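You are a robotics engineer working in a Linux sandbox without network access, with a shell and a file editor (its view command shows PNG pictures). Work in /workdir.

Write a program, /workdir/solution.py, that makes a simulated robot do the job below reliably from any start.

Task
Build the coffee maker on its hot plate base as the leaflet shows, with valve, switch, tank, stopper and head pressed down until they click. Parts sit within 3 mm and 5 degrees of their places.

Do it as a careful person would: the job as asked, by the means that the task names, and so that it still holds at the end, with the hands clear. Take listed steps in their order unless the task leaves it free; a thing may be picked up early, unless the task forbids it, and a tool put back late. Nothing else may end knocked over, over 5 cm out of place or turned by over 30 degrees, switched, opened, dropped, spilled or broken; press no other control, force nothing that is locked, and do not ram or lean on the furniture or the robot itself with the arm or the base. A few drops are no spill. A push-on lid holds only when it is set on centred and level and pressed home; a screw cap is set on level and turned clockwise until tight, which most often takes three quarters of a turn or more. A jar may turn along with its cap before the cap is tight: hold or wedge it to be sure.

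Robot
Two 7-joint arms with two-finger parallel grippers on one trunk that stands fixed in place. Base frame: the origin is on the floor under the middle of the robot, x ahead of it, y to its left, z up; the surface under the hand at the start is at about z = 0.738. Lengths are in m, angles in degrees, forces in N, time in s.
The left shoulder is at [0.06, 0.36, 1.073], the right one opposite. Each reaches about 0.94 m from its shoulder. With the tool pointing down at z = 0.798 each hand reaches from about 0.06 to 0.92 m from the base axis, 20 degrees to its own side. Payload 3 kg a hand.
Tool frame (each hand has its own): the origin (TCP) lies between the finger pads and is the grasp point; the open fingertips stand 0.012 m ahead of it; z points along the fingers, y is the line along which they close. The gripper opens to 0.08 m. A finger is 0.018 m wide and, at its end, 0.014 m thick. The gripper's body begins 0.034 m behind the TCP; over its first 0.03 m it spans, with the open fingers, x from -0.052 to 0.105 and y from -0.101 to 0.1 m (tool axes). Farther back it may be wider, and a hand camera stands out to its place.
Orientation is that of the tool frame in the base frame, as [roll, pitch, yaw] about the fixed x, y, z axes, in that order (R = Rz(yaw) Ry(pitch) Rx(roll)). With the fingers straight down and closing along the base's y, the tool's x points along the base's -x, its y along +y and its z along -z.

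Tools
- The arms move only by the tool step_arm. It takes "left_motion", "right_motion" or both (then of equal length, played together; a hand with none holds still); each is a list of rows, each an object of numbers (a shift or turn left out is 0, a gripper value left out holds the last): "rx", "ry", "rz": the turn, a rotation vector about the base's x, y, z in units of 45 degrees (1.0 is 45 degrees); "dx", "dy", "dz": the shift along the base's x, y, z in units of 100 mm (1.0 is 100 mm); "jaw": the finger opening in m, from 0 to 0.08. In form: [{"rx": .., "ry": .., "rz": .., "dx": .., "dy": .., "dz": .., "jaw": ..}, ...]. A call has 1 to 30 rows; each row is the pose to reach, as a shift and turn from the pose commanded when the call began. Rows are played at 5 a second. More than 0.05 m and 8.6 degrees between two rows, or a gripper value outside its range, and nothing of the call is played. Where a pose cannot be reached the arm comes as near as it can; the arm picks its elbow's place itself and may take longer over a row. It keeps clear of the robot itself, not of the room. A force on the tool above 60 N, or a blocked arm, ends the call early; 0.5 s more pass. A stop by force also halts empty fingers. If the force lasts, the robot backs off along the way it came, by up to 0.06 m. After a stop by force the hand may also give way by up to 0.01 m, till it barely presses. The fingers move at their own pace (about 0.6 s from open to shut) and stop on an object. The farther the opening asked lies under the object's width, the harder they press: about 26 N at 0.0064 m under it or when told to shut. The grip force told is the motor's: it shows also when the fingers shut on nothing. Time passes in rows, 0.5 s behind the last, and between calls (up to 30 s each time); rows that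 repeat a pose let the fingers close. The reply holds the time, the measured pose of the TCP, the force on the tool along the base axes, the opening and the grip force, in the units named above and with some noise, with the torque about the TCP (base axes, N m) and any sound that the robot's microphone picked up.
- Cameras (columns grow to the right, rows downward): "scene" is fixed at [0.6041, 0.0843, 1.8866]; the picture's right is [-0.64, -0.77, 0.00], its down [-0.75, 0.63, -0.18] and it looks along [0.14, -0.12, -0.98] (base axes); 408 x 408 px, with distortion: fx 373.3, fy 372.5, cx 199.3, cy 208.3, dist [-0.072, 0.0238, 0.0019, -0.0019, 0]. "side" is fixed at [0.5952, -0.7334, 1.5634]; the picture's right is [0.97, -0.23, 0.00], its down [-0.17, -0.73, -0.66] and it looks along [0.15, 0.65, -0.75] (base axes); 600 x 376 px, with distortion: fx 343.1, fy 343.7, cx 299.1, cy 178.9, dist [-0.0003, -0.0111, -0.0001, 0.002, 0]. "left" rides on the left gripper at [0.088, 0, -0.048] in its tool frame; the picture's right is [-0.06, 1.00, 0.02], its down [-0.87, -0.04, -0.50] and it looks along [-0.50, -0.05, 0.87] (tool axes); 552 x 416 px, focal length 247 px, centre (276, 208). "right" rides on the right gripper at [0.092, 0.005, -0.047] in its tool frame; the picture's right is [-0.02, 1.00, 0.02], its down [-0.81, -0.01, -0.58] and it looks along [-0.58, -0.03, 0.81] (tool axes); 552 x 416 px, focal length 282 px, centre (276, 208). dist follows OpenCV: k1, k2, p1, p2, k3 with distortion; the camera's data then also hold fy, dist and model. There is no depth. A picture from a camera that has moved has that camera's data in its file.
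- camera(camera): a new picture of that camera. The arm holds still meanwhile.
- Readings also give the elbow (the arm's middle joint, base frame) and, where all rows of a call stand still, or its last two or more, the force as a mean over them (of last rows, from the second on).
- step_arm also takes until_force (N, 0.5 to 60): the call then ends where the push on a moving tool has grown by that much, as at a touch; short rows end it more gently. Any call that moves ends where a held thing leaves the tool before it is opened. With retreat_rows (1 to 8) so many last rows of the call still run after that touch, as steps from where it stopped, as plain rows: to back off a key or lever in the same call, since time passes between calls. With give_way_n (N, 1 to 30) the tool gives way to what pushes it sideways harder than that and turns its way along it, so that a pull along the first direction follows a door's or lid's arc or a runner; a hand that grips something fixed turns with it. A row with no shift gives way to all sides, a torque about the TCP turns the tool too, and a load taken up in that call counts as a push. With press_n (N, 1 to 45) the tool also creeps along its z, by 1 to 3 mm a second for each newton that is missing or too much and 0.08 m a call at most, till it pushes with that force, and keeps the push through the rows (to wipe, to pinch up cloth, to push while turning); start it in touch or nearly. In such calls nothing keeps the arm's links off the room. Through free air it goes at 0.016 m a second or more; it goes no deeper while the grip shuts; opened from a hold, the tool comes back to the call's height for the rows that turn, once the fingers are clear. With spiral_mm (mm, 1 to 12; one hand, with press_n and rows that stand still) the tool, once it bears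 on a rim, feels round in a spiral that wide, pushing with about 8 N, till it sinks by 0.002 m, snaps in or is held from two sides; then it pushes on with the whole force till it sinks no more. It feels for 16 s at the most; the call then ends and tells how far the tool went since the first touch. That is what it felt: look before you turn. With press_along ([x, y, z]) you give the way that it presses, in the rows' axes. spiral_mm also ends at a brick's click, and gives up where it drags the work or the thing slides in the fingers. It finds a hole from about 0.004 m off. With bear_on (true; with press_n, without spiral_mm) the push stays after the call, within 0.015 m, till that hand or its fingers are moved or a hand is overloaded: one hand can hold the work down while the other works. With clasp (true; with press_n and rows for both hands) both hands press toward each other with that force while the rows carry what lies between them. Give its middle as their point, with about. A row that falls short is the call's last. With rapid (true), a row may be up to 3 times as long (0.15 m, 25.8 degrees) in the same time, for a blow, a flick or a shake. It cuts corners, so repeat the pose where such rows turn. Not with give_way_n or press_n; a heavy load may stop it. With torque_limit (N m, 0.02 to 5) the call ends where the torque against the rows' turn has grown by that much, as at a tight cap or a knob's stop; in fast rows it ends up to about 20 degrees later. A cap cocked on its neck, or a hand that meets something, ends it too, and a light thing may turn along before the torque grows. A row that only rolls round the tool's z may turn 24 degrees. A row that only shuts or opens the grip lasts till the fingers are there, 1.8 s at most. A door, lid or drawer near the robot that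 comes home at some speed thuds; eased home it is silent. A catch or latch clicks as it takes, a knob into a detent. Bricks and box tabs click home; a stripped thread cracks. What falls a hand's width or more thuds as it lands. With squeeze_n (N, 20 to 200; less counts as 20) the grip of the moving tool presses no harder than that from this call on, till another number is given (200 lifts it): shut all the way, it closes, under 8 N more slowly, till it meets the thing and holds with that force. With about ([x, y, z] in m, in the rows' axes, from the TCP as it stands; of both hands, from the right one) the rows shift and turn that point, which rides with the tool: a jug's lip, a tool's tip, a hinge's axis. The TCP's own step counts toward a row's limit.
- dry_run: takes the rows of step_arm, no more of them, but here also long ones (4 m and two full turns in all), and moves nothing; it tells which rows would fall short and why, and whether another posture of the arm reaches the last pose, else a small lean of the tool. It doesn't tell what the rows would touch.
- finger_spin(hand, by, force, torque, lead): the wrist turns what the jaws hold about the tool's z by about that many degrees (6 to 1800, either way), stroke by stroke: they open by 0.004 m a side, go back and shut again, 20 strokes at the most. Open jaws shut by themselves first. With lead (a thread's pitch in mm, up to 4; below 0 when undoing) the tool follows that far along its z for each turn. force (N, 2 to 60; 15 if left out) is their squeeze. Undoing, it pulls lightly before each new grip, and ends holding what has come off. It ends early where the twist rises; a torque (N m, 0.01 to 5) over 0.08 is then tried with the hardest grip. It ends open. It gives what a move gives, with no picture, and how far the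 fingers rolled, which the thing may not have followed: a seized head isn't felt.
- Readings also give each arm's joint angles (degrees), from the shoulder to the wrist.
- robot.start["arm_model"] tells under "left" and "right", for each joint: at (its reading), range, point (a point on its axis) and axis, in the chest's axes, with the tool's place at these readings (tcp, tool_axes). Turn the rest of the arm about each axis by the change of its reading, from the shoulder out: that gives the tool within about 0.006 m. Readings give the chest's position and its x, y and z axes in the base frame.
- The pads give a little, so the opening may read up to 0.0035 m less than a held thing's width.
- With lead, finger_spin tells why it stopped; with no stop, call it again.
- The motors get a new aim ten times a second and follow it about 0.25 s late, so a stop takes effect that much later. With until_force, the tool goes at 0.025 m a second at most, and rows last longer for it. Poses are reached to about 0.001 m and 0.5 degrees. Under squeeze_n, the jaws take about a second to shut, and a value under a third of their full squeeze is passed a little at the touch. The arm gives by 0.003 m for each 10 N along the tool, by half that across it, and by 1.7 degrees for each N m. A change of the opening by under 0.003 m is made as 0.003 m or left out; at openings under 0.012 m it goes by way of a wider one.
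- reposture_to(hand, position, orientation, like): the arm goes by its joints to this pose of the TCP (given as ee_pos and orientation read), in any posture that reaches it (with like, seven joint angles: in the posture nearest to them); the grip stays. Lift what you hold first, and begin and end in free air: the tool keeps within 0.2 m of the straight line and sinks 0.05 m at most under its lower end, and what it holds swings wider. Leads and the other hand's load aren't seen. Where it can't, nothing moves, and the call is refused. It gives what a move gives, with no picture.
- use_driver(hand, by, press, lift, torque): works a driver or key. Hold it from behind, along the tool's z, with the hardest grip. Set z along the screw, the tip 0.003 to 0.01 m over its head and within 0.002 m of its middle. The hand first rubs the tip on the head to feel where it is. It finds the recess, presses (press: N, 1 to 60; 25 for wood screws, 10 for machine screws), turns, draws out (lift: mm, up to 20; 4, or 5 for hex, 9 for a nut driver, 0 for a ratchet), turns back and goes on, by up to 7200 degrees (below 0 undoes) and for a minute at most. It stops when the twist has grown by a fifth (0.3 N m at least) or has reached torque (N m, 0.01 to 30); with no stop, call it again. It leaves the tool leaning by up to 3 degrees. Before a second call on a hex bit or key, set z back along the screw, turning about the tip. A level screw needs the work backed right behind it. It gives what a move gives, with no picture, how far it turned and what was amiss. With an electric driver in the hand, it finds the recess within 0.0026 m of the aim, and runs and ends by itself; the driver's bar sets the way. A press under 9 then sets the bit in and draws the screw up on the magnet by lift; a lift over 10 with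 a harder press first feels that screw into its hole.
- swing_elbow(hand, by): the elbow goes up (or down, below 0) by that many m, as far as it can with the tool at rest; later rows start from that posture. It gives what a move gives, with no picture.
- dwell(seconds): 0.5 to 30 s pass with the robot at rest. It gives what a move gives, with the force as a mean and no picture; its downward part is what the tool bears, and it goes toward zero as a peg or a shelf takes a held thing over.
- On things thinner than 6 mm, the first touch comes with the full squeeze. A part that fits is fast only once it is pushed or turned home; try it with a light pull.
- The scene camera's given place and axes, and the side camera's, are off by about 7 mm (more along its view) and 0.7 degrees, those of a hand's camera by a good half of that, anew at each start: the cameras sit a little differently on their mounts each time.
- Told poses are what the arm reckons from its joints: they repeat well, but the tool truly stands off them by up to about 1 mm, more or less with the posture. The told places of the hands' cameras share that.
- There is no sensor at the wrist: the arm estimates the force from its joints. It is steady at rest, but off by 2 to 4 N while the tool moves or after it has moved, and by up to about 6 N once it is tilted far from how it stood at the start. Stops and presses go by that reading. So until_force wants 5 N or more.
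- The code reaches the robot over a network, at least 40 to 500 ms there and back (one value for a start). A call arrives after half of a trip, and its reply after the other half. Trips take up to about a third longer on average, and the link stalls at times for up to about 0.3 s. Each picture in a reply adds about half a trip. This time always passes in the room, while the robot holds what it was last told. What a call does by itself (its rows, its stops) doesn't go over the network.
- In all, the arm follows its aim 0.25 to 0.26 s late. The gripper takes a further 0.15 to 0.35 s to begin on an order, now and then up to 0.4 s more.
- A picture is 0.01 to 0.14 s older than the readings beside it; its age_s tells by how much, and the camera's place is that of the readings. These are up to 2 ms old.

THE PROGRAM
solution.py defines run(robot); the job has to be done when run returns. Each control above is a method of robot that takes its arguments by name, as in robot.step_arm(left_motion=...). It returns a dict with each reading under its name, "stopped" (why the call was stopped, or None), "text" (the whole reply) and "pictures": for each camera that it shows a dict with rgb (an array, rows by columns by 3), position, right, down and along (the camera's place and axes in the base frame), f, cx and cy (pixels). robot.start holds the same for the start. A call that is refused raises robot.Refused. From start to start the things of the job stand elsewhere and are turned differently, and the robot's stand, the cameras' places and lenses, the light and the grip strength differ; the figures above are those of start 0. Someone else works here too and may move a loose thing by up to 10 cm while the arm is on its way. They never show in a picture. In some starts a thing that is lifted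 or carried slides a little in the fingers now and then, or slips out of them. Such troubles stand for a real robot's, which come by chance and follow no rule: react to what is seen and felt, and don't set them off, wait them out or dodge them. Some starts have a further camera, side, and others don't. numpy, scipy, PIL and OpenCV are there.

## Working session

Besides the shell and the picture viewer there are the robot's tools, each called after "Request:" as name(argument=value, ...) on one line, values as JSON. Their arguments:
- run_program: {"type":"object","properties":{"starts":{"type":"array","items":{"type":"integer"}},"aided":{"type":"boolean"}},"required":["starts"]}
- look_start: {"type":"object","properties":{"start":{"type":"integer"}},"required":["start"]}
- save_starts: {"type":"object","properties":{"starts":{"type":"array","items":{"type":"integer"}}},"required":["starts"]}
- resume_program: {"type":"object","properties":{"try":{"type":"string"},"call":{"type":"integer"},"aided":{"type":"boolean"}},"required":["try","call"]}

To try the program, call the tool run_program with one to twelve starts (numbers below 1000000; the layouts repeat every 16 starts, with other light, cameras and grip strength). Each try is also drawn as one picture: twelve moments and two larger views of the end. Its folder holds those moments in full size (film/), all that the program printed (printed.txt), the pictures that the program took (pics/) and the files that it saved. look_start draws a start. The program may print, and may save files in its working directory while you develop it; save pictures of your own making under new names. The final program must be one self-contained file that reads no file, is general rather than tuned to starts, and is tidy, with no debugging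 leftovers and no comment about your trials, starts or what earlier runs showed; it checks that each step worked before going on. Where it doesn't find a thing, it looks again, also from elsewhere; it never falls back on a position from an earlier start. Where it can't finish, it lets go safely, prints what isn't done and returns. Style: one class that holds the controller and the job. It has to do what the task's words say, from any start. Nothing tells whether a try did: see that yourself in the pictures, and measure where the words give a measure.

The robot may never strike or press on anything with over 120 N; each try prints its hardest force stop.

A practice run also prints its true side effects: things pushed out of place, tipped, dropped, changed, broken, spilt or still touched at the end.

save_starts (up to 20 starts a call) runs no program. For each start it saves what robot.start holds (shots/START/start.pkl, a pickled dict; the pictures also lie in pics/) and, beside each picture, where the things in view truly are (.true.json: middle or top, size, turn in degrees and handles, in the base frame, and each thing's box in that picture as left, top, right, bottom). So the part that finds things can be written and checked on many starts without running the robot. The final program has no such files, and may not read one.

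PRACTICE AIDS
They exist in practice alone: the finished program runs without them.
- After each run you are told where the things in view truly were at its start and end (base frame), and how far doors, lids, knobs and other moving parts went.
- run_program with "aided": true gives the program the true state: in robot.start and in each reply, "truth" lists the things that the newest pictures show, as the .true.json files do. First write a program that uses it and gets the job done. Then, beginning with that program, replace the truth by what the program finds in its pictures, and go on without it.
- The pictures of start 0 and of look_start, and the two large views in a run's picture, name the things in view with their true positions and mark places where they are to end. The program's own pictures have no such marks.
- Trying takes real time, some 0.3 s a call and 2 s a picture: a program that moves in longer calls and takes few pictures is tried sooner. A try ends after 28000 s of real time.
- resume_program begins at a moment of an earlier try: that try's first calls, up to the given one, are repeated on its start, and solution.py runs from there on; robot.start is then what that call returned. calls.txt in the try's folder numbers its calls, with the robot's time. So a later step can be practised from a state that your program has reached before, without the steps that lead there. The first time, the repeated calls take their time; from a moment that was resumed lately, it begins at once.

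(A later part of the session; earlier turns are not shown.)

View /workdir/pics/m.png

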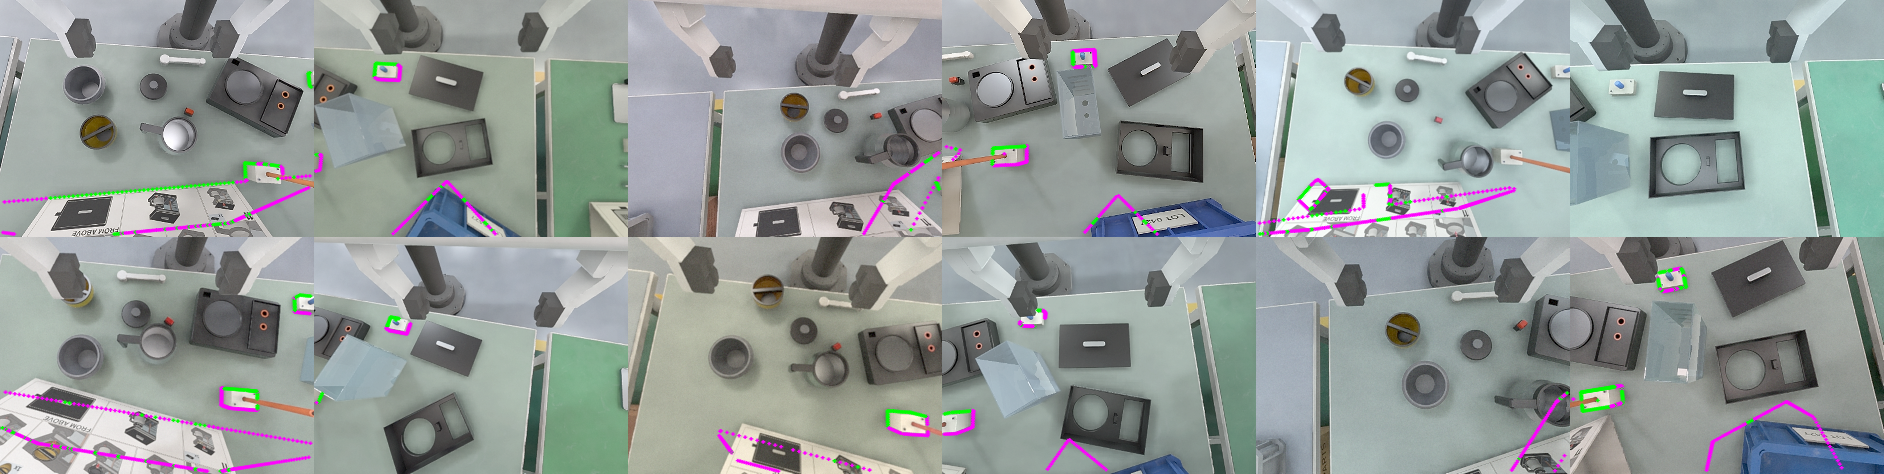

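```bash
cd /workdir && ls && wc -l src/* dev/* && cat build.py && cat src/a_shapes.py
```

```text
_lib.py
ba.pkl
ba.py
build.py
cal0.py
crop.py
dev
explib.py
mont.py
mount10.npy
off.py
pics
rect.py
rep.py
runs
rv.py
shots
solution.py
src
start0
t1.py
t2.py
t3.py
t4.py
t5.py
tl.py
tplan.py
   67 src/a2_consts.py
  132 src/a_shapes.py
  336 src/b_vision.py
   95 src/c_search.py
  262 src/d_motion.py
   16 src/survey0.py
   33 dev/log.py
   71 dev/x1.py
    9 dev/x2.py
 1021 total
import sys,glob
parts=['src/a_shapes.py','src/a2_consts.py']+sorted(glob.glob('src/[b-h]_*.py'))
s=''.join(open(f).read() for f in parts).rstrip('\n')+'\n'
import os,pickle,base64,zlib
if os.environ.get('RES'):
    r,n=os.environ['RES'].split(':');S=pickle.load(open(f'runs/{r}/states.pkl','rb'))
    s+='\nRESUME=%r,%r\n'%(int(n),base64.b64encode(zlib.compress(pickle.dumps(S[int(n)]))))
if len(sys.argv)>1: s+='\n\n'+''.join(open(f).read()+'\n' for f in ['dev/log.py']+sys.argv[1:])
else: s+='\n\ndef run(robot):\n    CoffeeMakerJob(robot).run()\n'
open('solution.py','w').write(s);compile(s,'solution.py','exec');print(len(s.splitlines()),'lines')
"""Builds the coffee maker on its hot plate base with two arms and their hand cameras.

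Every part is a small model of coloured solids.  The models are searched for and fitted to the
edges in the pictures, and they also serve to plan grasps that are in reach and touch nothing else.
Inside the program lengths are in mm and angles in degrees; a pose is a 4 x 4 matrix.
"""
from itertools import product
from types import SimpleNamespace as Record

import cv2
import numpy as np
from numpy.linalg import inv
from scipy.spatial.transform import Rotation

COLOURS = {
    'table': (125, 142, 130), 'unknown': (0, 0, 0), 'black': (42, 42, 42), 'hole': (8, 8, 8),
    'grey': (68, 70, 76), 'copper': (172, 85, 45), 'red': (170, 25, 35), 'blue': (35, 100, 185),
    'cream': (185, 185, 165), 'white': (195, 195, 190), 'yellow': (110, 85, 5),
    'steel': (125, 142, 130), 'silver': (130, 132, 135), 'clear': (119, 138, 150),
    'gap': (85, 92, 85), 'navy': (20, 55, 135),
}

# How the main colours look against the table: log brightness, red / green, blue / green; and their spread.
TINTS = {
    'black': ((-0.8, 0.08, 0.04), (0.42, 0.06, 0.06)), 'grey': ((-0.38, 0.075, 0.07), (0.38, 0.035, 0.045)),
    'copper': ((-0.27, 0.6, -0.3), (0.3, 0.22, 0.22)), 'red': ((-0.43, 1.05, -0.05), (0.35, 0.3, 0.2)),
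    'cream': ((0.3, 0.11, 0.0), (0.35, 0.045, 0.05)), 'white': ((0.45, 0.1, 0.04), (0.2, 0.045, 0.05)),
    'yellow': ((-0.85, 0.32, -0.68), (0.45, 0.18, 0.28)), 'clear': ((-0.09, -0.04, 0.115), (0.3, 0.06, 0.05)),
    'blue': ((-0.1, -0.28, 0.43), (0.28, 0.16, 0.15)), 'navy': ((-0.7, -0.45, 0.65), (0.45, 0.28, 0.28)),
    'table': ((0, 0, 0), (0.3, 0.03, 0.03)),
}

# Solids are ('box', colour, x range, y range, z range[, corner radius]),
# ('frame', colour, x range, y range, z range, wall) and ('lathe', colour, (x, y), [(r, z), ...]).
# The machine's x runs from the tank to the hot plate; the first solid has the part's main colour.
SHAPES = {
    'base': [
        ('box', 'black', (-105.3, 105.3), (-73.2, 73.2), (0, 32.6), 8.3),
        ('frame', 'black', (-102.7, -31.6), (-63.8, 63.8), (32.6, 39.7), 2.3),
        ('lathe', 'black', (39.5, 0), [(49.2, 32.6), (49.2, 37.2), (44.8, 37.2), (44.8, 32.6)]),
        ('lathe', 'grey', (39.5, 0), [(0, 34.5), (44.8, 34.5)]),
        ('lathe', 'copper', (-67.3, 0), [(5.1, 33.1), (8.3, 33.1)]),
        ('lathe', 'hole', (-67.3, 0), [(0, 33.1), (5.1, 33.1)]),
        ('lathe', 'copper', (-67.3, -35.2), [(6.1, 33.1), (9.3, 33.1)]),
        ('lathe', 'hole', (-67.3, -35.2), [(0, 33.1), (6.1, 33.1)]),
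        ('box', 'hole', (73.4, 94.2), (-63.3, -48.1), (30, 32.7)),
    ],
    'switch': [
        ('box', 'red', (-9.3, 9.3), (-6.2, 6.2), (19.3, 26.1), 3),
        ('box', 'red', (-7.7, 7.7), (-4.8, 4.8), (26.1, 27.8)),
        ('box', 'black', (-11.6, 11.6), (-8.7, 8.7), (15.8, 19.3)),
        ('box', 'black', (-9.6, 9.6), (-6.6, 6.6), (0, 15.8)),
    ],
    'valve': [
        ('lathe', 'blue', (0, 0), [(0, 0), (5.8, 0), (5.8, 15), (7, 15), (7, 30.2), (5.1, 32.9), (0, 32.9)]),
    ],
    'tube': [
        ('lathe', 'copper', (0, 0), [(0, 0), (4.8, 0), (4.8, 201), (0, 201)]),
    ],
    'tank': [
        ('frame', 'clear', (-32.1, 32.1), (-60.4, 60.4), (0, 155.8), 2.3),
        ('box', 'clear', (-32.1, 32.1), (-60.4, 60.4), (0, 2.2)),
        ('lathe', 'gap', (0, 0), [(0, 2.4), (6.4, 2.4)]),
        ('lathe', 'gap', (0, -35.2), [(0, 2.4), (8.4, 2.4)]),
    ],
    'jug': [
        ('lathe', 'black', (0, 0), [(37.9, 79.5), (37.9, 92.4), (33.2, 92.4), (33.2, 69)]),
        ('box', 'black', (36.1, 79.5), (-7.9, 7.9), (78.7, 90.3)),
        ('box', 'black', (70.5, 83.9), (-8.2, 8.2), (24.8, 87.3), 4),
        ('lathe', 'steel', (0, 0), [(0, 0), (44, 0), (44, 60), (37.9, 79.5)]),
    ],
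    'stopper': [
        ('lathe', 'black', (0, 0), [(0, 0), (31.8, 0), (31.8, 7.2), (38.1, 7.2), (38.1, 9.4), (35.7, 10.9), (0, 10.9)]),
        ('lathe', 'grey', (0, 0), [(11, 10.9), (11, 22.5), (0, 22.5)]),
    ],
    'head': [
        ('frame', 'black', (-99.1, 99.1), (-62.5, 62.5), (7.5, 46.3), 2.2),
        ('frame', 'black', (-96, -38), (-57, 57), (0, 10.8), 3.5),
        ('frame', 'black', (-97, 97), (-59.5, 59.5), (7.5, 10.8), 8),
        ('frame', 'black', (-18, 98), (-59, 59), (7.5, 10.8), 11.5),
        ('box', 'black', (-42.5, -17), (-58, 58), (7.5, 10.8)),
        ('lathe', 'black', (40.5, 0), [(49.2, 7.5), (49.2, 0), (45.9, 0), (45.9, 10.8), (57.5, 10.8)]),
        ('box', 'black', (-26.5, -20), (-10.7, 10.7), (10.8, 30.5)),
        ('box', 'black', (-26.5, -20), (-10.7, -7.5), (30.5, 40)),
        ('box', 'black', (-26.5, -20), (7.5, 10.7), (30.5, 40)),
        ('box', 'steel', (-94, 94), (-62.9, -62), (17.3, 38.5)),
        ('box', 'black', (-8, 6), (-49, -35), (7.5, 10.8)),
        ('box', 'black', (-8, 6), (35, 49), (7.5, 10.8)),
        ('box', 'black', (76, 90), (-49, -35), (7.5, 10.8)),
        ('box', 'black', (76, 90), (35, 49), (7.5, 10.8)),
    ],
    'cone': [
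        ('lathe', 'grey', (0, 0), [(0, 0), (23.5, 0), (45.1, 31.1), (45.1, 42.7), (51.8, 42.7), (51.8, 45.5),
                                   (45.1, 45.5), (45.1, 56.3), (42, 56.3), (42, 31), (21.5, 2.5), (0, 2.5)]),
    ],
    'mesh': [
        ('lathe', 'yellow', (0, 0), [(21.9, 2), (40.5, 31.4), (40.5, 47.6)]),
        ('lathe', 'yellow', (0, 0), [(36.9, 47.6), (36.9, 28.7), (19.9, 2.5)]),
        ('lathe', 'black', (0, 0), [(40.5, 47.6), (40.5, 52.5), (36.9, 52.5), (36.9, 47.6)]),
        ('lathe', 'black', (0, 0), [(0, 0), (21.9, 0), (21.9, 2), (19.9, 2.5), (0, 2.5)]),
        ('box', 'black', (-37.6, 37.6), (-3.8, 3.8), (40.3, 52.5)),
    ],
    'arm': [
        ('box', 'white', (-52, 45), (-6.2, 6.2), (4.5, 13.6)),
        ('lathe', 'white', (-56, 0), [(0, 0), (8.3, 0), (8.3, 14.7), (0, 14.7)]),
        ('lathe', 'white', (50.8, 0), [(0, 2), (13.2, 2), (13.2, 13.1), (12, 14.7), (0, 14.7)]),
    ],
    'cover': [
        ('box', 'black', (-99.2, 99.2), (-62.6, 62.6), (6.9, 9.1), 3.8),
        ('box', 'black', (-95.3, 95.3), (-59, 59), (0, 6.9), 3.8),
        ('box', 'unknown', (-28, 28), (-5.9, 5.9), (9.1, 25.3), 4),
        ('box', 'silver', (-28, 28), (-5.9, 5.9), (25.3, 25.8), 4),
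    ],
    'valve stand': [('box', 'cream', (-30, 30), (-20, 20), (0, 16))],
    'tube stand': [('box', 'cream', (-30, 30), (-20, 20), (0, 43))],
    'leaflet': [('box', 'cream', (-200, 200), (0, 3), (0, 292))],
    'crate': [('frame', 'navy', (-145, 145), (-98, 98), (0, 125), 10),
              ('box', 'navy', (-145, 145), (-98, 98), (0, 5))],
    'finger': [
        ('box', 'unknown', (-10.5, 10.5), (-1, 15.5), (-11, 11.5)),
        ('box', 'unknown', (-11.5, 11.5), (4, 22), (-20, -9)),
        ('box', 'unknown', (-12.5, 12.5), (6, 28), (-45, -18)),
    ],
    'palm': [
        ('box', 'unknown', (-22, 22), (-102, 102), (-50, -34)),
        ('box', 'unknown', (-32, 32), (-104, 104), (-125, -50)),
        ('box', 'unknown', (-53, -20), (-20, 20), (-90, -43)),
        ('box', 'unknown', (66, 114), (-22, 22), (-90, -42)),
        ('box', 'unknown', (20, 80), (-14, 14), (-108, -66)),
        ('box', 'unknown', (-60, 60), (-60, 60), (-260, -108)),
    ],
}
```

```bash
cd /workdir && cat src/a2_consts.py && cat src/b_vision.py
```

```text
# The parts in the leaflet's order.  Each sits on another one, at a place in that one's frame, and is
# guided over the last `entry` mm of its way down.  A grip is (x, y, lowest height of the fingers,
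# turn of the closing line from the part's y, width, greatest lean of the hand, cost).
PARTS = {
    'switch': Record(on='base', at=(83.8, -55.7, 16.8), entry=16, round=False, clicks=True,
                     grips=[(0, 0, 19.8, 0, 12.4, 10, 0), (0, 0, 19.8, 90, 18.6, 10, 1)]),
    'valve': Record(on='base', at=(-67.3, -35.2, 17.8), entry=15.5, round=True, clicks=True,
                    grips=[(0, 0, 17, 0, 14, 20, 0)]),
    'tube': Record(on='base', at=(-67.3, 0, 17.7), entry=15.5, round=True, clicks=False,
                   grips=[(0, 0, 165, 0, 9.6, 60, 0)]),
    'tank': Record(on='base', at=(-67.3, 0, 33.1), entry=186, round=False, clicks=True,
                   grips=[(0, y, z, 90, 64.2, 40, abs(y) / 30 + (z - 132) / 8)
                          for y in (0, -30, 30) for z in (132, 140)]),
    'jug': Record(on='base', at=(41, 0, 36.2), entry=4, round=False, clicks=False,
                  grips=[(52, 0, 71, 0, 15.8, 40, 0)]),
    'stopper': Record(on='jug', at=(0, 0, 85.6), entry=7.2, round=True, clicks=True,
                      grips=[(0, 0, 11.6, 0, 22, 30, 0)]),
    'head': Record(on='tank', at=(67.3, 0, 148.3), entry=7.5, round=False, clicks=True,
                   grips=[(-23.3, 0, 12.5, 90, 6.5, 40, 0)]),
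    'cone': Record(on='head', at=(40.5, 0, -31.9), entry=20, round=True, clicks=False,
                   grips=[(0, 43.5, 46.3, 0, 3.1, 40, 0)]),
    'mesh': Record(on='cone', at=(0, 0, 2.5), entry=30, round=False, clicks=False,
                   grips=[(0, 0, 37, 0, 7.6, 40, 0)]),
    'arm': Record(on='head', at=(-11.3, 0, 26), entry=10, round=False, clicks=False,
                  grips=[(8, 0, 1.5, 0, 12.4, 30, 0)]),
    'cover': Record(on='head', at=(0, 0, 39.4), entry=7, round=False, clicks=False,
                    grips=[(0, 0, 10.5, 0, 11.8, 30, 0)]),
}

TABLE, UNKNOWN = 0, 1
OPPONENT = np.array([[0.3, 0.45, 0.25], [1.0, -1.0, 0.0], [-0.6, -0.6, 1.2]])
PALETTE = np.array(list(COLOURS.values())) @ OPPONENT.T
BLOOM = 0.22  # pixels by which a bright area spreads over a dark one
CELL = 3.0  # of the grid on which things are searched for
BENCH = (500, 1020), (-620, 700)
STAND_FLOOR = 2.8  # how high over the table a part stands in its stand
SIDES = {'left': 1, 'right': -1}
DOWN = np.diag([-1.0, 1.0, -1.0, 1.0])
UP = np.array([0.0, 0.0, 1.0])
TIP = 11.3  # from the TCP to the fingertips
PAD_EDGES = [((8.05, 9.94, -3.4), (8.05, 9.94, 6.6)), ((-7.4, 8.56, -4.95), (6.6, 8.56, -4.95)),
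             ((-8.95, 1.5, -4.93), (-8.95, 6.5, -4.93)), ((8.05, 7, 10.85), (8.05, 0.5, 10.85))]
UPPER_ARM, FOREARM, FOREARM_BEND, WRIST_OFFSET, HAND_LENGTH = 326.6, 392.7, 12.1, 88.0, 207.0
REST_JOINTS = [0, -20, 0, 135, 0, 65, 0]


class Setback(Exception):
    """A step did not work out."""


class CoffeeMakerJob:
    def __init__(self, robot):
        self.robot = robot
        self.reply = robot.start
        chest = np.asarray(robot.start['chest position'])
        self.shoulders = {hand: 1000 * (chest + robot.start['arm_model'][hand]['point'][0]) for hand in SIDES}
        self.mounts = {hand: np.eye(4) for hand in SIDES}
        self.aims = {hand: self.tool(hand) for hand in SIDES}
        self.brackets = {}
        self.table = 738.0
        self.poses = {}
        self.built = ['base']
        self.held = None
        self.clicked = False
        self.set_scale(1.0)

    # ------------------------------------------------------------------ geometry

    @staticmethod
    def shift(x=0.0, y=0.0, z=0.0):
        pose = np.eye(4)
        pose[:3, 3] = x, y, z
        return pose

    @staticmethod
    def turn(x=0.0, y=0.0, z=0.0):
        pose = np.eye(4)
        pose[:3, :3] = cv2.Rodrigues(np.radians([x, y, z]).astype(float))[0]
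        return pose

    @staticmethod
    def apply(pose, points):
        return np.asarray(points, float) @ pose[:3, :3].T + pose[:3, 3]

    @staticmethod
    def rotation(pose):
        return Rotation.from_matrix(pose[:3, :3]).as_rotvec(degrees=True)

    @staticmethod
    def yaw(pose):
        return np.degrees(np.arctan2(pose[1, 0], pose[0, 0]))

    @staticmethod
    def tilt(pose):
        return np.degrees(np.arccos(np.clip(pose[2, 2], -1, 1)))

    @staticmethod
    def unit(vectors):
        return vectors / (np.linalg.norm(vectors, axis=-1, keepdims=True) + 1e-12)

    # ------------------------------------------------------------------ models

    @staticmethod
    def primitives(solids):
        """Splits solids into boxes (colour, low, high) and cone bands (colour, x, y, r0, z0, r1, z1)."""
        boxes, bands = [], []
        for kind, colour, *size in solids:
            colour = list(COLOURS).index(colour)
            if kind == 'lathe':
                bands += [(colour, *size[0], *a, *b) for a, b in zip(size[1], size[1][1:])]
                continue
            (x0, x1), (y0, y1), (z0, z1) = size[:3]
            w = size[3] if len(size) > 3 else 0
            spans = [(x0, x1, y0, y1)]
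            if kind == 'frame':
                spans = [(x0, x1, y0, y0 + w), (x0, x1, y1 - w, y1),
                         (x0, x0 + w, y0 + w, y1 - w), (x1 - w, x1, y0 + w, y1 - w)]
            elif w:
                spans = [(x0, x1, y0 + w, y1 - w), (x0 + w, x1 - w, y0, y1)]
                for x, y in product((x0 + w, x1 - w), (y0 + w, y1 - w)):
                    bands += [(colour, x, y, w, z0, w, z1), (colour, x, y, w, z1, 0, z1)]
            boxes += [(colour, a, c, z0, b, d, z1) for a, b, c, d in spans]
        return np.array(boxes, float).reshape(-1, 7), np.array(bands, float).reshape(-1, 7)

    @staticmethod
    def spread(length, gap):
        """Fractions that divide a length into pieces of about the given size."""
        count = max(1, int(length / gap + 0.537))
        return (np.arange(count) + 0.5) / count

    def build_model(self, solids, scale=1.0):
        """A model holds its primitives, samples along their edges and a cloud on their surface."""
        boxes, bands = self.primitives(solids)
        boxes[:, 1:] *= scale
        bands[:, 1:] *= scale
        edges, cloud = [], []
        for index, (colour, *corners) in enumerate(boxes):
            low, high = np.reshape(corners, (2, 3))
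            for axis, pick in product(range(3), product((0, 1), repeat=2)):
                along = self.spread(high[axis] - low[axis], 1.0)
                at = np.tile(np.insert(np.array(pick, float), axis, 0), (len(along), 1))
                at[:, axis] = along
                edges.append(np.c_[low + at * (high - low), np.tile([*np.eye(3)[axis], index], (len(at), 1))])
            grid = np.array(list(product(*[np.linspace(0, 1, int(s / 5) + 2) for s in high - low])))
            grid = grid[((grid == 0) | (grid == 1)).any(1)]
            cloud.append(np.c_[low + grid * (high - low), np.full(len(grid), colour)])
        for index, (colour, x, y, r0, z0, r1, z1) in enumerate(bands, len(boxes)):
            for r, z in ((r0, z0), (r1, z1)):
                a = 2 * np.pi * self.spread(2 * np.pi * r, 1.0)
                edges.append(np.c_[x + r * np.cos(a), y + r * np.sin(a), z + 0 * a,
                                   -np.sin(a), np.cos(a), 0 * a, index + 0 * a])
            for r, z in np.linspace((r0, z0), (r1, z1), int(np.hypot(r1 - r0, z1 - z0) / 5) + 2):
                a = 2 * np.pi * self.spread(2 * np.pi * r, 4.0)
                cloud.append(np.c_[x + r * np.cos(a), y + r * np.sin(a), z + 0 * a, colour + 0 * a])
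        cloud = np.vstack(cloud)
        low, high = cloud[:, :3].min(0), cloud[:, :3].max(0)
        return Record(boxes=boxes, bands=bands, edges=np.vstack(edges), cloud=cloud[:, :3], low=low, high=high,
                      colours=np.r_[boxes[:, 0], bands[:, 0]].astype(int), main=solids[0][1],
                      body=cloud[cloud[:, 3] == list(COLOURS).index(solids[0][1]), :3],
                      centre=(low + high) / 2, radius=np.linalg.norm(high - low) / 2)

    def set_scale(self, scale):
        self.scale = scale
        self.models = {name: self.build_model(solids, scale if name == 'base' or name in PARTS else 1.0)
                       for name, solids in SHAPES.items()}

    @staticmethod
    def hit_boxes(low, high, origin, rays):
        """The distance along each ray to each box; infinite where it misses."""
        near, far = -np.inf, np.inf
        for axis in range(3):
            slope = 1 / (rays[:, axis, None] + 1e-12)
            a, b = (low[:, axis] - origin[axis]) * slope, (high[:, axis] - origin[axis]) * slope
            near, far = np.maximum(near, np.minimum(a, b)), np.minimum(far, np.maximum(a, b))
        return np.where((near <= far) & (far > 0), near, np.inf)

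    @staticmethod
    def hit_bands(bands, origin, rays):
        _, x, y, r0, z0, r1, z1 = bands.T
        dx, dy, dz = rays.T[:, :, None]
        ox, oy, oz = origin[0] - x, origin[1] - y, origin[2]
        flat = np.abs(z1 - z0) < 0.01
        slope = np.where(flat, 0, r1 - r0) / np.where(flat, 1, z1 - z0)
        radius = r0 + slope * (oz - z0)
        a = dx * dx + dy * dy - (slope * dz) ** 2 + 1e-12
        b = ox * dx + oy * dy - radius * slope * dz
        square = b * b - a * (ox * ox + oy * oy - radius ** 2)
        root = np.sqrt(np.maximum(square, 0))
        t = (z0 - oz) / (dz + 1e-12)
        r = np.hypot(ox + t * dx, oy + t * dy)
        best = np.where(flat & (t > 0) & ((r - r0) * (r - r1) <= 0), t, np.inf)
        for t in ((-b - root) / a, (-b + root) / a):
            z = oz + t * dz
            best = np.where(~flat & (square > 0) & (t > 0) & (t < best) & ((z - z0) * (z - z1) <= 0), t, best)
        return best

    def cast(self, things, origin, rays):
        """For each ray the colour that it meets, and which primitive of the first thing (else -1)."""
        depth = np.where(rays[:, 2] < 0, (self.table - 1 - origin[2]) / (rays[:, 2] - 1e-12), np.inf)
        colour = np.where(depth < 3000, TABLE, UNKNOWN)
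        depth = np.full(len(rays), np.inf)
        primitive = np.full(len(rays), -1)
        for number, (name, pose) in enumerate(things):
            model = self.models[name]
            start, local = (origin - pose[:3, 3]) @ pose[:3, :3], rays @ pose[:3, :3]
            near = np.flatnonzero(self.hit_boxes(model.low[None] - 1, model.high[None] + 1, start, local)[:, 0] < depth)
            if not len(near):
                continue
            hits = np.c_[self.hit_boxes(model.boxes[:, 1:4], model.boxes[:, 4:], start, local[near]),
                         self.hit_bands(model.bands, start, local[near])]
            first, distance = hits.argmin(1), hits.min(1)
            closer = distance < depth[near]
            near, first = near[closer], first[closer]
            depth[near], colour[near] = distance[closer], model.colours[first]
            primitive[near] = first if number == 0 else -1
        return colour, primitive

    def edge_samples(self, model, eye):
        """The model's fixed edges and the outlines of its round faces as seen from a point."""
        samples = [model.edges]
        for index, (_, x, y, r0, z0, r1, z1) in enumerate(model.bands, len(model.boxes)):
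            if abs(z1 - z0) < 1:
                continue
            cosine = (r0 + (r1 - r0) / (z1 - z0) * (eye[2] - z0)) / (np.hypot(eye[0] - x, eye[1] - y) + 1e-9)
            for side in (-1, 1) if abs(cosine) < 1 else ():
                a = np.arctan2(eye[1] - y, eye[0] - x) + side * np.arccos(cosine)
                p, q = (np.array([x + r * np.cos(a), y + r * np.sin(a), z]) for r, z in ((r0, z0), (r1, z1)))
                along = self.spread(np.linalg.norm(q - p), 1.0)[:, None]
                samples.append(np.c_[p + along * (q - p), np.tile([*self.unit(q - p), index], (len(along), 1))])
        return np.vstack(samples)

    # ------------------------------------------------------------------ pictures

    def make_view(self, camera, data):
        told = self.shift(*np.asarray(data['position']) * 1000)
        told[:3, :3] = Rotation.from_matrix(np.array([data['right'], data['down'], data['along']]).T).as_matrix()
        tools = {hand: self.tool(hand) for hand in SIDES}
        self.brackets.setdefault(camera, []).append(inv(told) @ tools[camera])
        tools[camera] = told @ np.median(self.brackets[camera], axis=0)
        hands = []
        for hand, tool in tools.items():
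            half = self.width(hand) / 2
            hands += [('finger', tool @ self.turn(z=a) @ self.shift(y=half)) for a in (0, 180)]
            hands += [('palm', tool)] if hand != camera else []
        if self.held:
            hands.append((self.held.name, tools[self.held.hand] @ self.held.pose))
        return Record(camera=camera, told=told, f=data['f'], centre=np.array([data['cx'], data['cy']]) - 0.5,
                      rgb=np.asarray(data['rgb'])[..., :3].astype(np.float32), hands=hands, tool=tools[camera],
                      opening=self.width(camera), tints=None)

    def eye(self, view):
        return view.told @ self.mounts[view.camera]

    def project(self, view, points):
        """Pixel positions of points, and whether they lie in the picture."""
        local = self.apply(inv(self.eye(view)), points)
        pixels = local[..., :2] / np.maximum(local[..., 2:], 1.0) * view.f + view.centre
        return pixels, (local[..., 2] > 25) & (np.abs(pixels - view.centre) < view.centre - 4).all(-1)

    def rays(self, view, pixels):
        return self.unit(np.c_[(pixels - view.centre) / view.f, np.ones(len(pixels))]) @ self.eye(view)[:3, :3].T

    @staticmethod
    def sample(image, pixels):
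        pixels = np.clip(pixels, -10, 2000).astype(np.float32)
        return cv2.remap(image, pixels[..., 0], pixels[..., 1], cv2.INTER_LINEAR, borderMode=cv2.BORDER_REPLICATE)

    def expected_edges(self, view, name, poses, gap=2.5):
        """Points of a thing at which the view should show a change of colour, with normal and change."""
        model, pose, origin = self.models[name], poses[name], self.eye(view)[:3, 3]
        samples = self.edge_samples(model, (origin - pose[:3, 3]) @ pose[:3, :3])
        distance = np.linalg.norm(self.apply(pose, model.centre) - origin)
        gap *= np.clip(model.radius / 50, 0.5, 1.6)
        ids = np.arange(0, len(samples), max(1, round(gap * distance / view.f)))
        points = self.apply(pose, samples[ids, :3])
        pixels, keep = self.project(view, points)
        tangent = self.project(view, points + samples[ids, 3:6] @ pose[:3, :3].T)[0] - pixels
        normals = self.unit(tangent)[:, ::-1] * (1, -1)
        keep &= np.linalg.norm(tangent, axis=1) > 0.2 * view.f / distance
        things = [(name, pose)] + [item for item in [*poses.items(), *view.hands] if item[0] != name]

        def sides(offset):
            probes = np.r_[pixels[keep] - offset * normals[keep], pixels[keep] + offset * normals[keep]]
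            return (a.reshape(2, -1) for a in self.cast(things, origin, self.rays(view, probes)))

        colours, primitive = sides(0.2)
        change = PALETTE[colours[1]] - PALETTE[colours[0]]
        real = ((primitive == samples[ids[keep], 6]).any(0) & (colours != UNKNOWN).all(0)
                & (np.linalg.norm(change, axis=1) > 18))
        keep[keep] = real
        clean = (next(sides(1.3)) == colours[:, real]).all(0)
        keep[keep] = clean
        return Record(ids=ids[keep], points=points[keep], normals=normals[keep], change=change[real][clean])

    def find_edges(self, view, pixels, edges, span):
        """How far along its normal each expected edge is found (pixels), and how distinct it is (0 to 1)."""
        steps = np.arange(-np.ceil(span) - 1.5, np.ceil(span) + 1.6, 0.5)
        line = pixels[:, None] + steps[:, None] * edges.normals[:, None]
        tangent = (edges.normals[:, ::-1] * (1, -1))[:, None]
        strip = sum(self.sample(view.rgb, line + k * tangent) for k in (-1.1, 0, 1.1)) / 3
        profile = np.einsum('nsc,nc->ns', strip, self.unit(edges.change) @ OPPONENT)
        slope = profile[:, 4:] + profile[:, 3:-1] - profile[:, 1:-3] - profile[:, :-4]
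        before, peak, after = slope[:, :-2], slope[:, 1:-1], slope[:, 2:]
        size = np.maximum(peak, 0) / np.linalg.norm(edges.change, axis=1)[:, None]
        rating = np.where((peak >= before) & (peak > after), size, 0) * np.exp(-(steps[3:-3] / span) ** 2)
        at = np.arange(len(pixels)), rating.argmax(1)
        bend = np.minimum(before[at] - 2 * peak[at] + after[at], -1e-6)
        offset = steps[3:-3][at[1]] + np.clip(0.25 * (before[at] - after[at]) / bend, -0.5, 0.5)
        offset += BLOOM * self.unit(edges.change)[:, 0]
        distinct = np.clip(np.minimum(size[at] / 0.25, (peak[at] - 5) / 7), 0, 1)
        return offset, distinct * (rating[at] > 0)

    def match(self, view, points, edges, span):
        """Finds edges near the given points, with the pixels that they move by per mm and per change of mount."""
        offset, distinct = self.find_edges(view, self.project(view, points)[0], edges, span)
        local = self.apply(inv(self.eye(view)), points)
        pull = np.c_[edges.normals, -(edges.normals * local[:, :2]).sum(1) / local[:, 2]] * view.f / local[:, 2:]
        blur = np.hypot(0.5, 0.3 * view.f / local[:, 2])
        weight = distinct / blur ** 2 / (1 + len(points) / 12)
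        return Record(offset=offset, distinct=distinct, blur=blur, weight=weight, pull=pull @ self.eye(view)[:3, :3].T,
                      mount=-np.c_[pull, np.radians(np.cross(local, pull))])

    @staticmethod
    def solve(rows, matches, span, slack, total):
        """One robust least-squares step, and the share of the edges that agree with it."""
        rows, step = np.vstack(rows), np.zeros(len(slack))
        offsets, distinct, blur, weights = np.hstack([(m.offset, m.distinct, m.blur, m.weight) for m in matches])
        for width in (span, span / 2, span / 3):
            weighted = rows.T * (weights / (1 + ((offsets - rows @ step) / np.maximum(width, 1.5 * blur)) ** 2) ** 2)
            step = np.linalg.solve(weighted @ rows + np.diag(slack ** -2), weighted @ offsets - total / slack ** 2)
        return step, float(np.mean(distinct * (np.abs(offsets - rows @ step) < 2 * blur)))

    def fit(self, guess, views, slack, frame=None, spans=(7, 4, 2.5)):
        """Moves the guessed things as one body till their edges lie on those in the views.

        slack tells how far (mm, degrees) they may be off along and about the axes of the frame.
        The score is the share of the expected edges that is there.
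        """
        first = next(iter(guess))
        frame = self.shift(*guess[first][:3, 3]) if frame is None else frame
        total, poses, axes = np.zeros(6), dict(guess), frame[:3, :3]
        score = count = 0
        for span in spans:
            scene = {**self.poses, **poses}
            sets = [(view, self.expected_edges(view, name, scene)) for view in views for name in poses]
            sets = [(view, edges) for view, edges in sets if len(edges.points)]
            count = sum(len(edges.points) for _, edges in sets)
            if count < 8:
                return Record(poses=poses, pose=poses[first], score=0.0, count=count)
            for _ in range(4):
                pivot = frame[:3, 3] + axes @ total[:3]
                matches = [self.match(view, edges.points, edges, span) for view, edges in sets]
                rows = [np.c_[match.pull @ axes, np.radians(np.cross(edges.points - pivot, match.pull)) @ axes]
                        for match, (_, edges) in zip(matches, sets)]
                step, score = self.solve(rows, matches, span, np.add(slack, 1e-4), total)
                total += step
                change = self.shift(*pivot + axes @ step[:3]) @ self.turn(*axes @ step[3:]) @ self.shift(*-pivot)
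                poses = {name: change @ pose for name, pose in poses.items()}
                for _, edges in sets:
                    edges.points = self.apply(change, edges.points)
        return Record(poses=poses, pose=poses[first], score=score, count=count)

    def pad_edges(self, view):
        """The edges of the dark finger pads, which show how the camera sits on the hand."""
        points, normals = [], []
        for side, ends in product((1, -1), PAD_EDGES):
            line = self.apply(view.tool, (np.linspace(*ends, 5) + (0, view.opening / 2, 0)) * (1, side, 1))
            pixels = self.project(view, line)[0]
            points += list(line)
            normals += [side * self.unit(pixels[-1] - pixels[0])[::-1] * (1, -1)] * len(line)
        return Record(points=np.array(points), normals=np.array(normals), change=np.tile([-100, 0, 0], (len(points), 1)))

    def calibrate(self, views, names, spans):
        """Fits the cameras' mounts, the table's height and the parts' size, along with the parts' places."""
        slack = np.r_[np.tile([4, 4, 5, 0.4, 0.4, 0.4], 2), 8, 0.03, np.tile([5, 5, 3], len(names))]
        total, score = np.zeros(len(slack)), 0
        for span in spans:
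            rows, matches = [], []
            for view, name in product(views, [None] + names):
                edges = self.expected_edges(view, name, self.poses) if name else self.pad_edges(view)
                if not len(edges.points):
                    continue
                match = self.match(view, edges.points, edges, span)
                row = np.zeros((len(edges.points), len(slack)))
                row[:, :12] = np.hstack([match.mount * (hand == view.camera) for hand in SIDES])
                if name:
                    lever, at = edges.points - self.poses[name][:3, 3], 14 + 3 * names.index(name)
                    row[:, 12], row[:, 13] = match.pull[:, 2], (match.pull * lever).sum(1)
                    row[:, at:at + 3] = np.c_[match.pull[:, :2], np.radians(np.cross(lever, match.pull)[:, 2])]
                rows.append(row)
                matches.append(match)
            step, score = self.solve(rows, matches, span, slack, total)
            total += step
            for hand, change in zip(SIDES, step[:12].reshape(2, 6)):
                self.mounts[hand] = self.mounts[hand] @ self.shift(*change[:3]) @ self.turn(*change[3:])
            self.table += step[12]
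            self.set_scale(self.scale * (1 + step[13]))
            self.poses = {name: self.shift(z=step[12]) @ pose for name, pose in self.poses.items()}
            for name, (x, y, turn) in zip(names, step[14:].reshape(-1, 3)):
                self.poses[name] = self.shift(x, y) @ self.poses[name] @ self.turn(z=turn)
        return score
```

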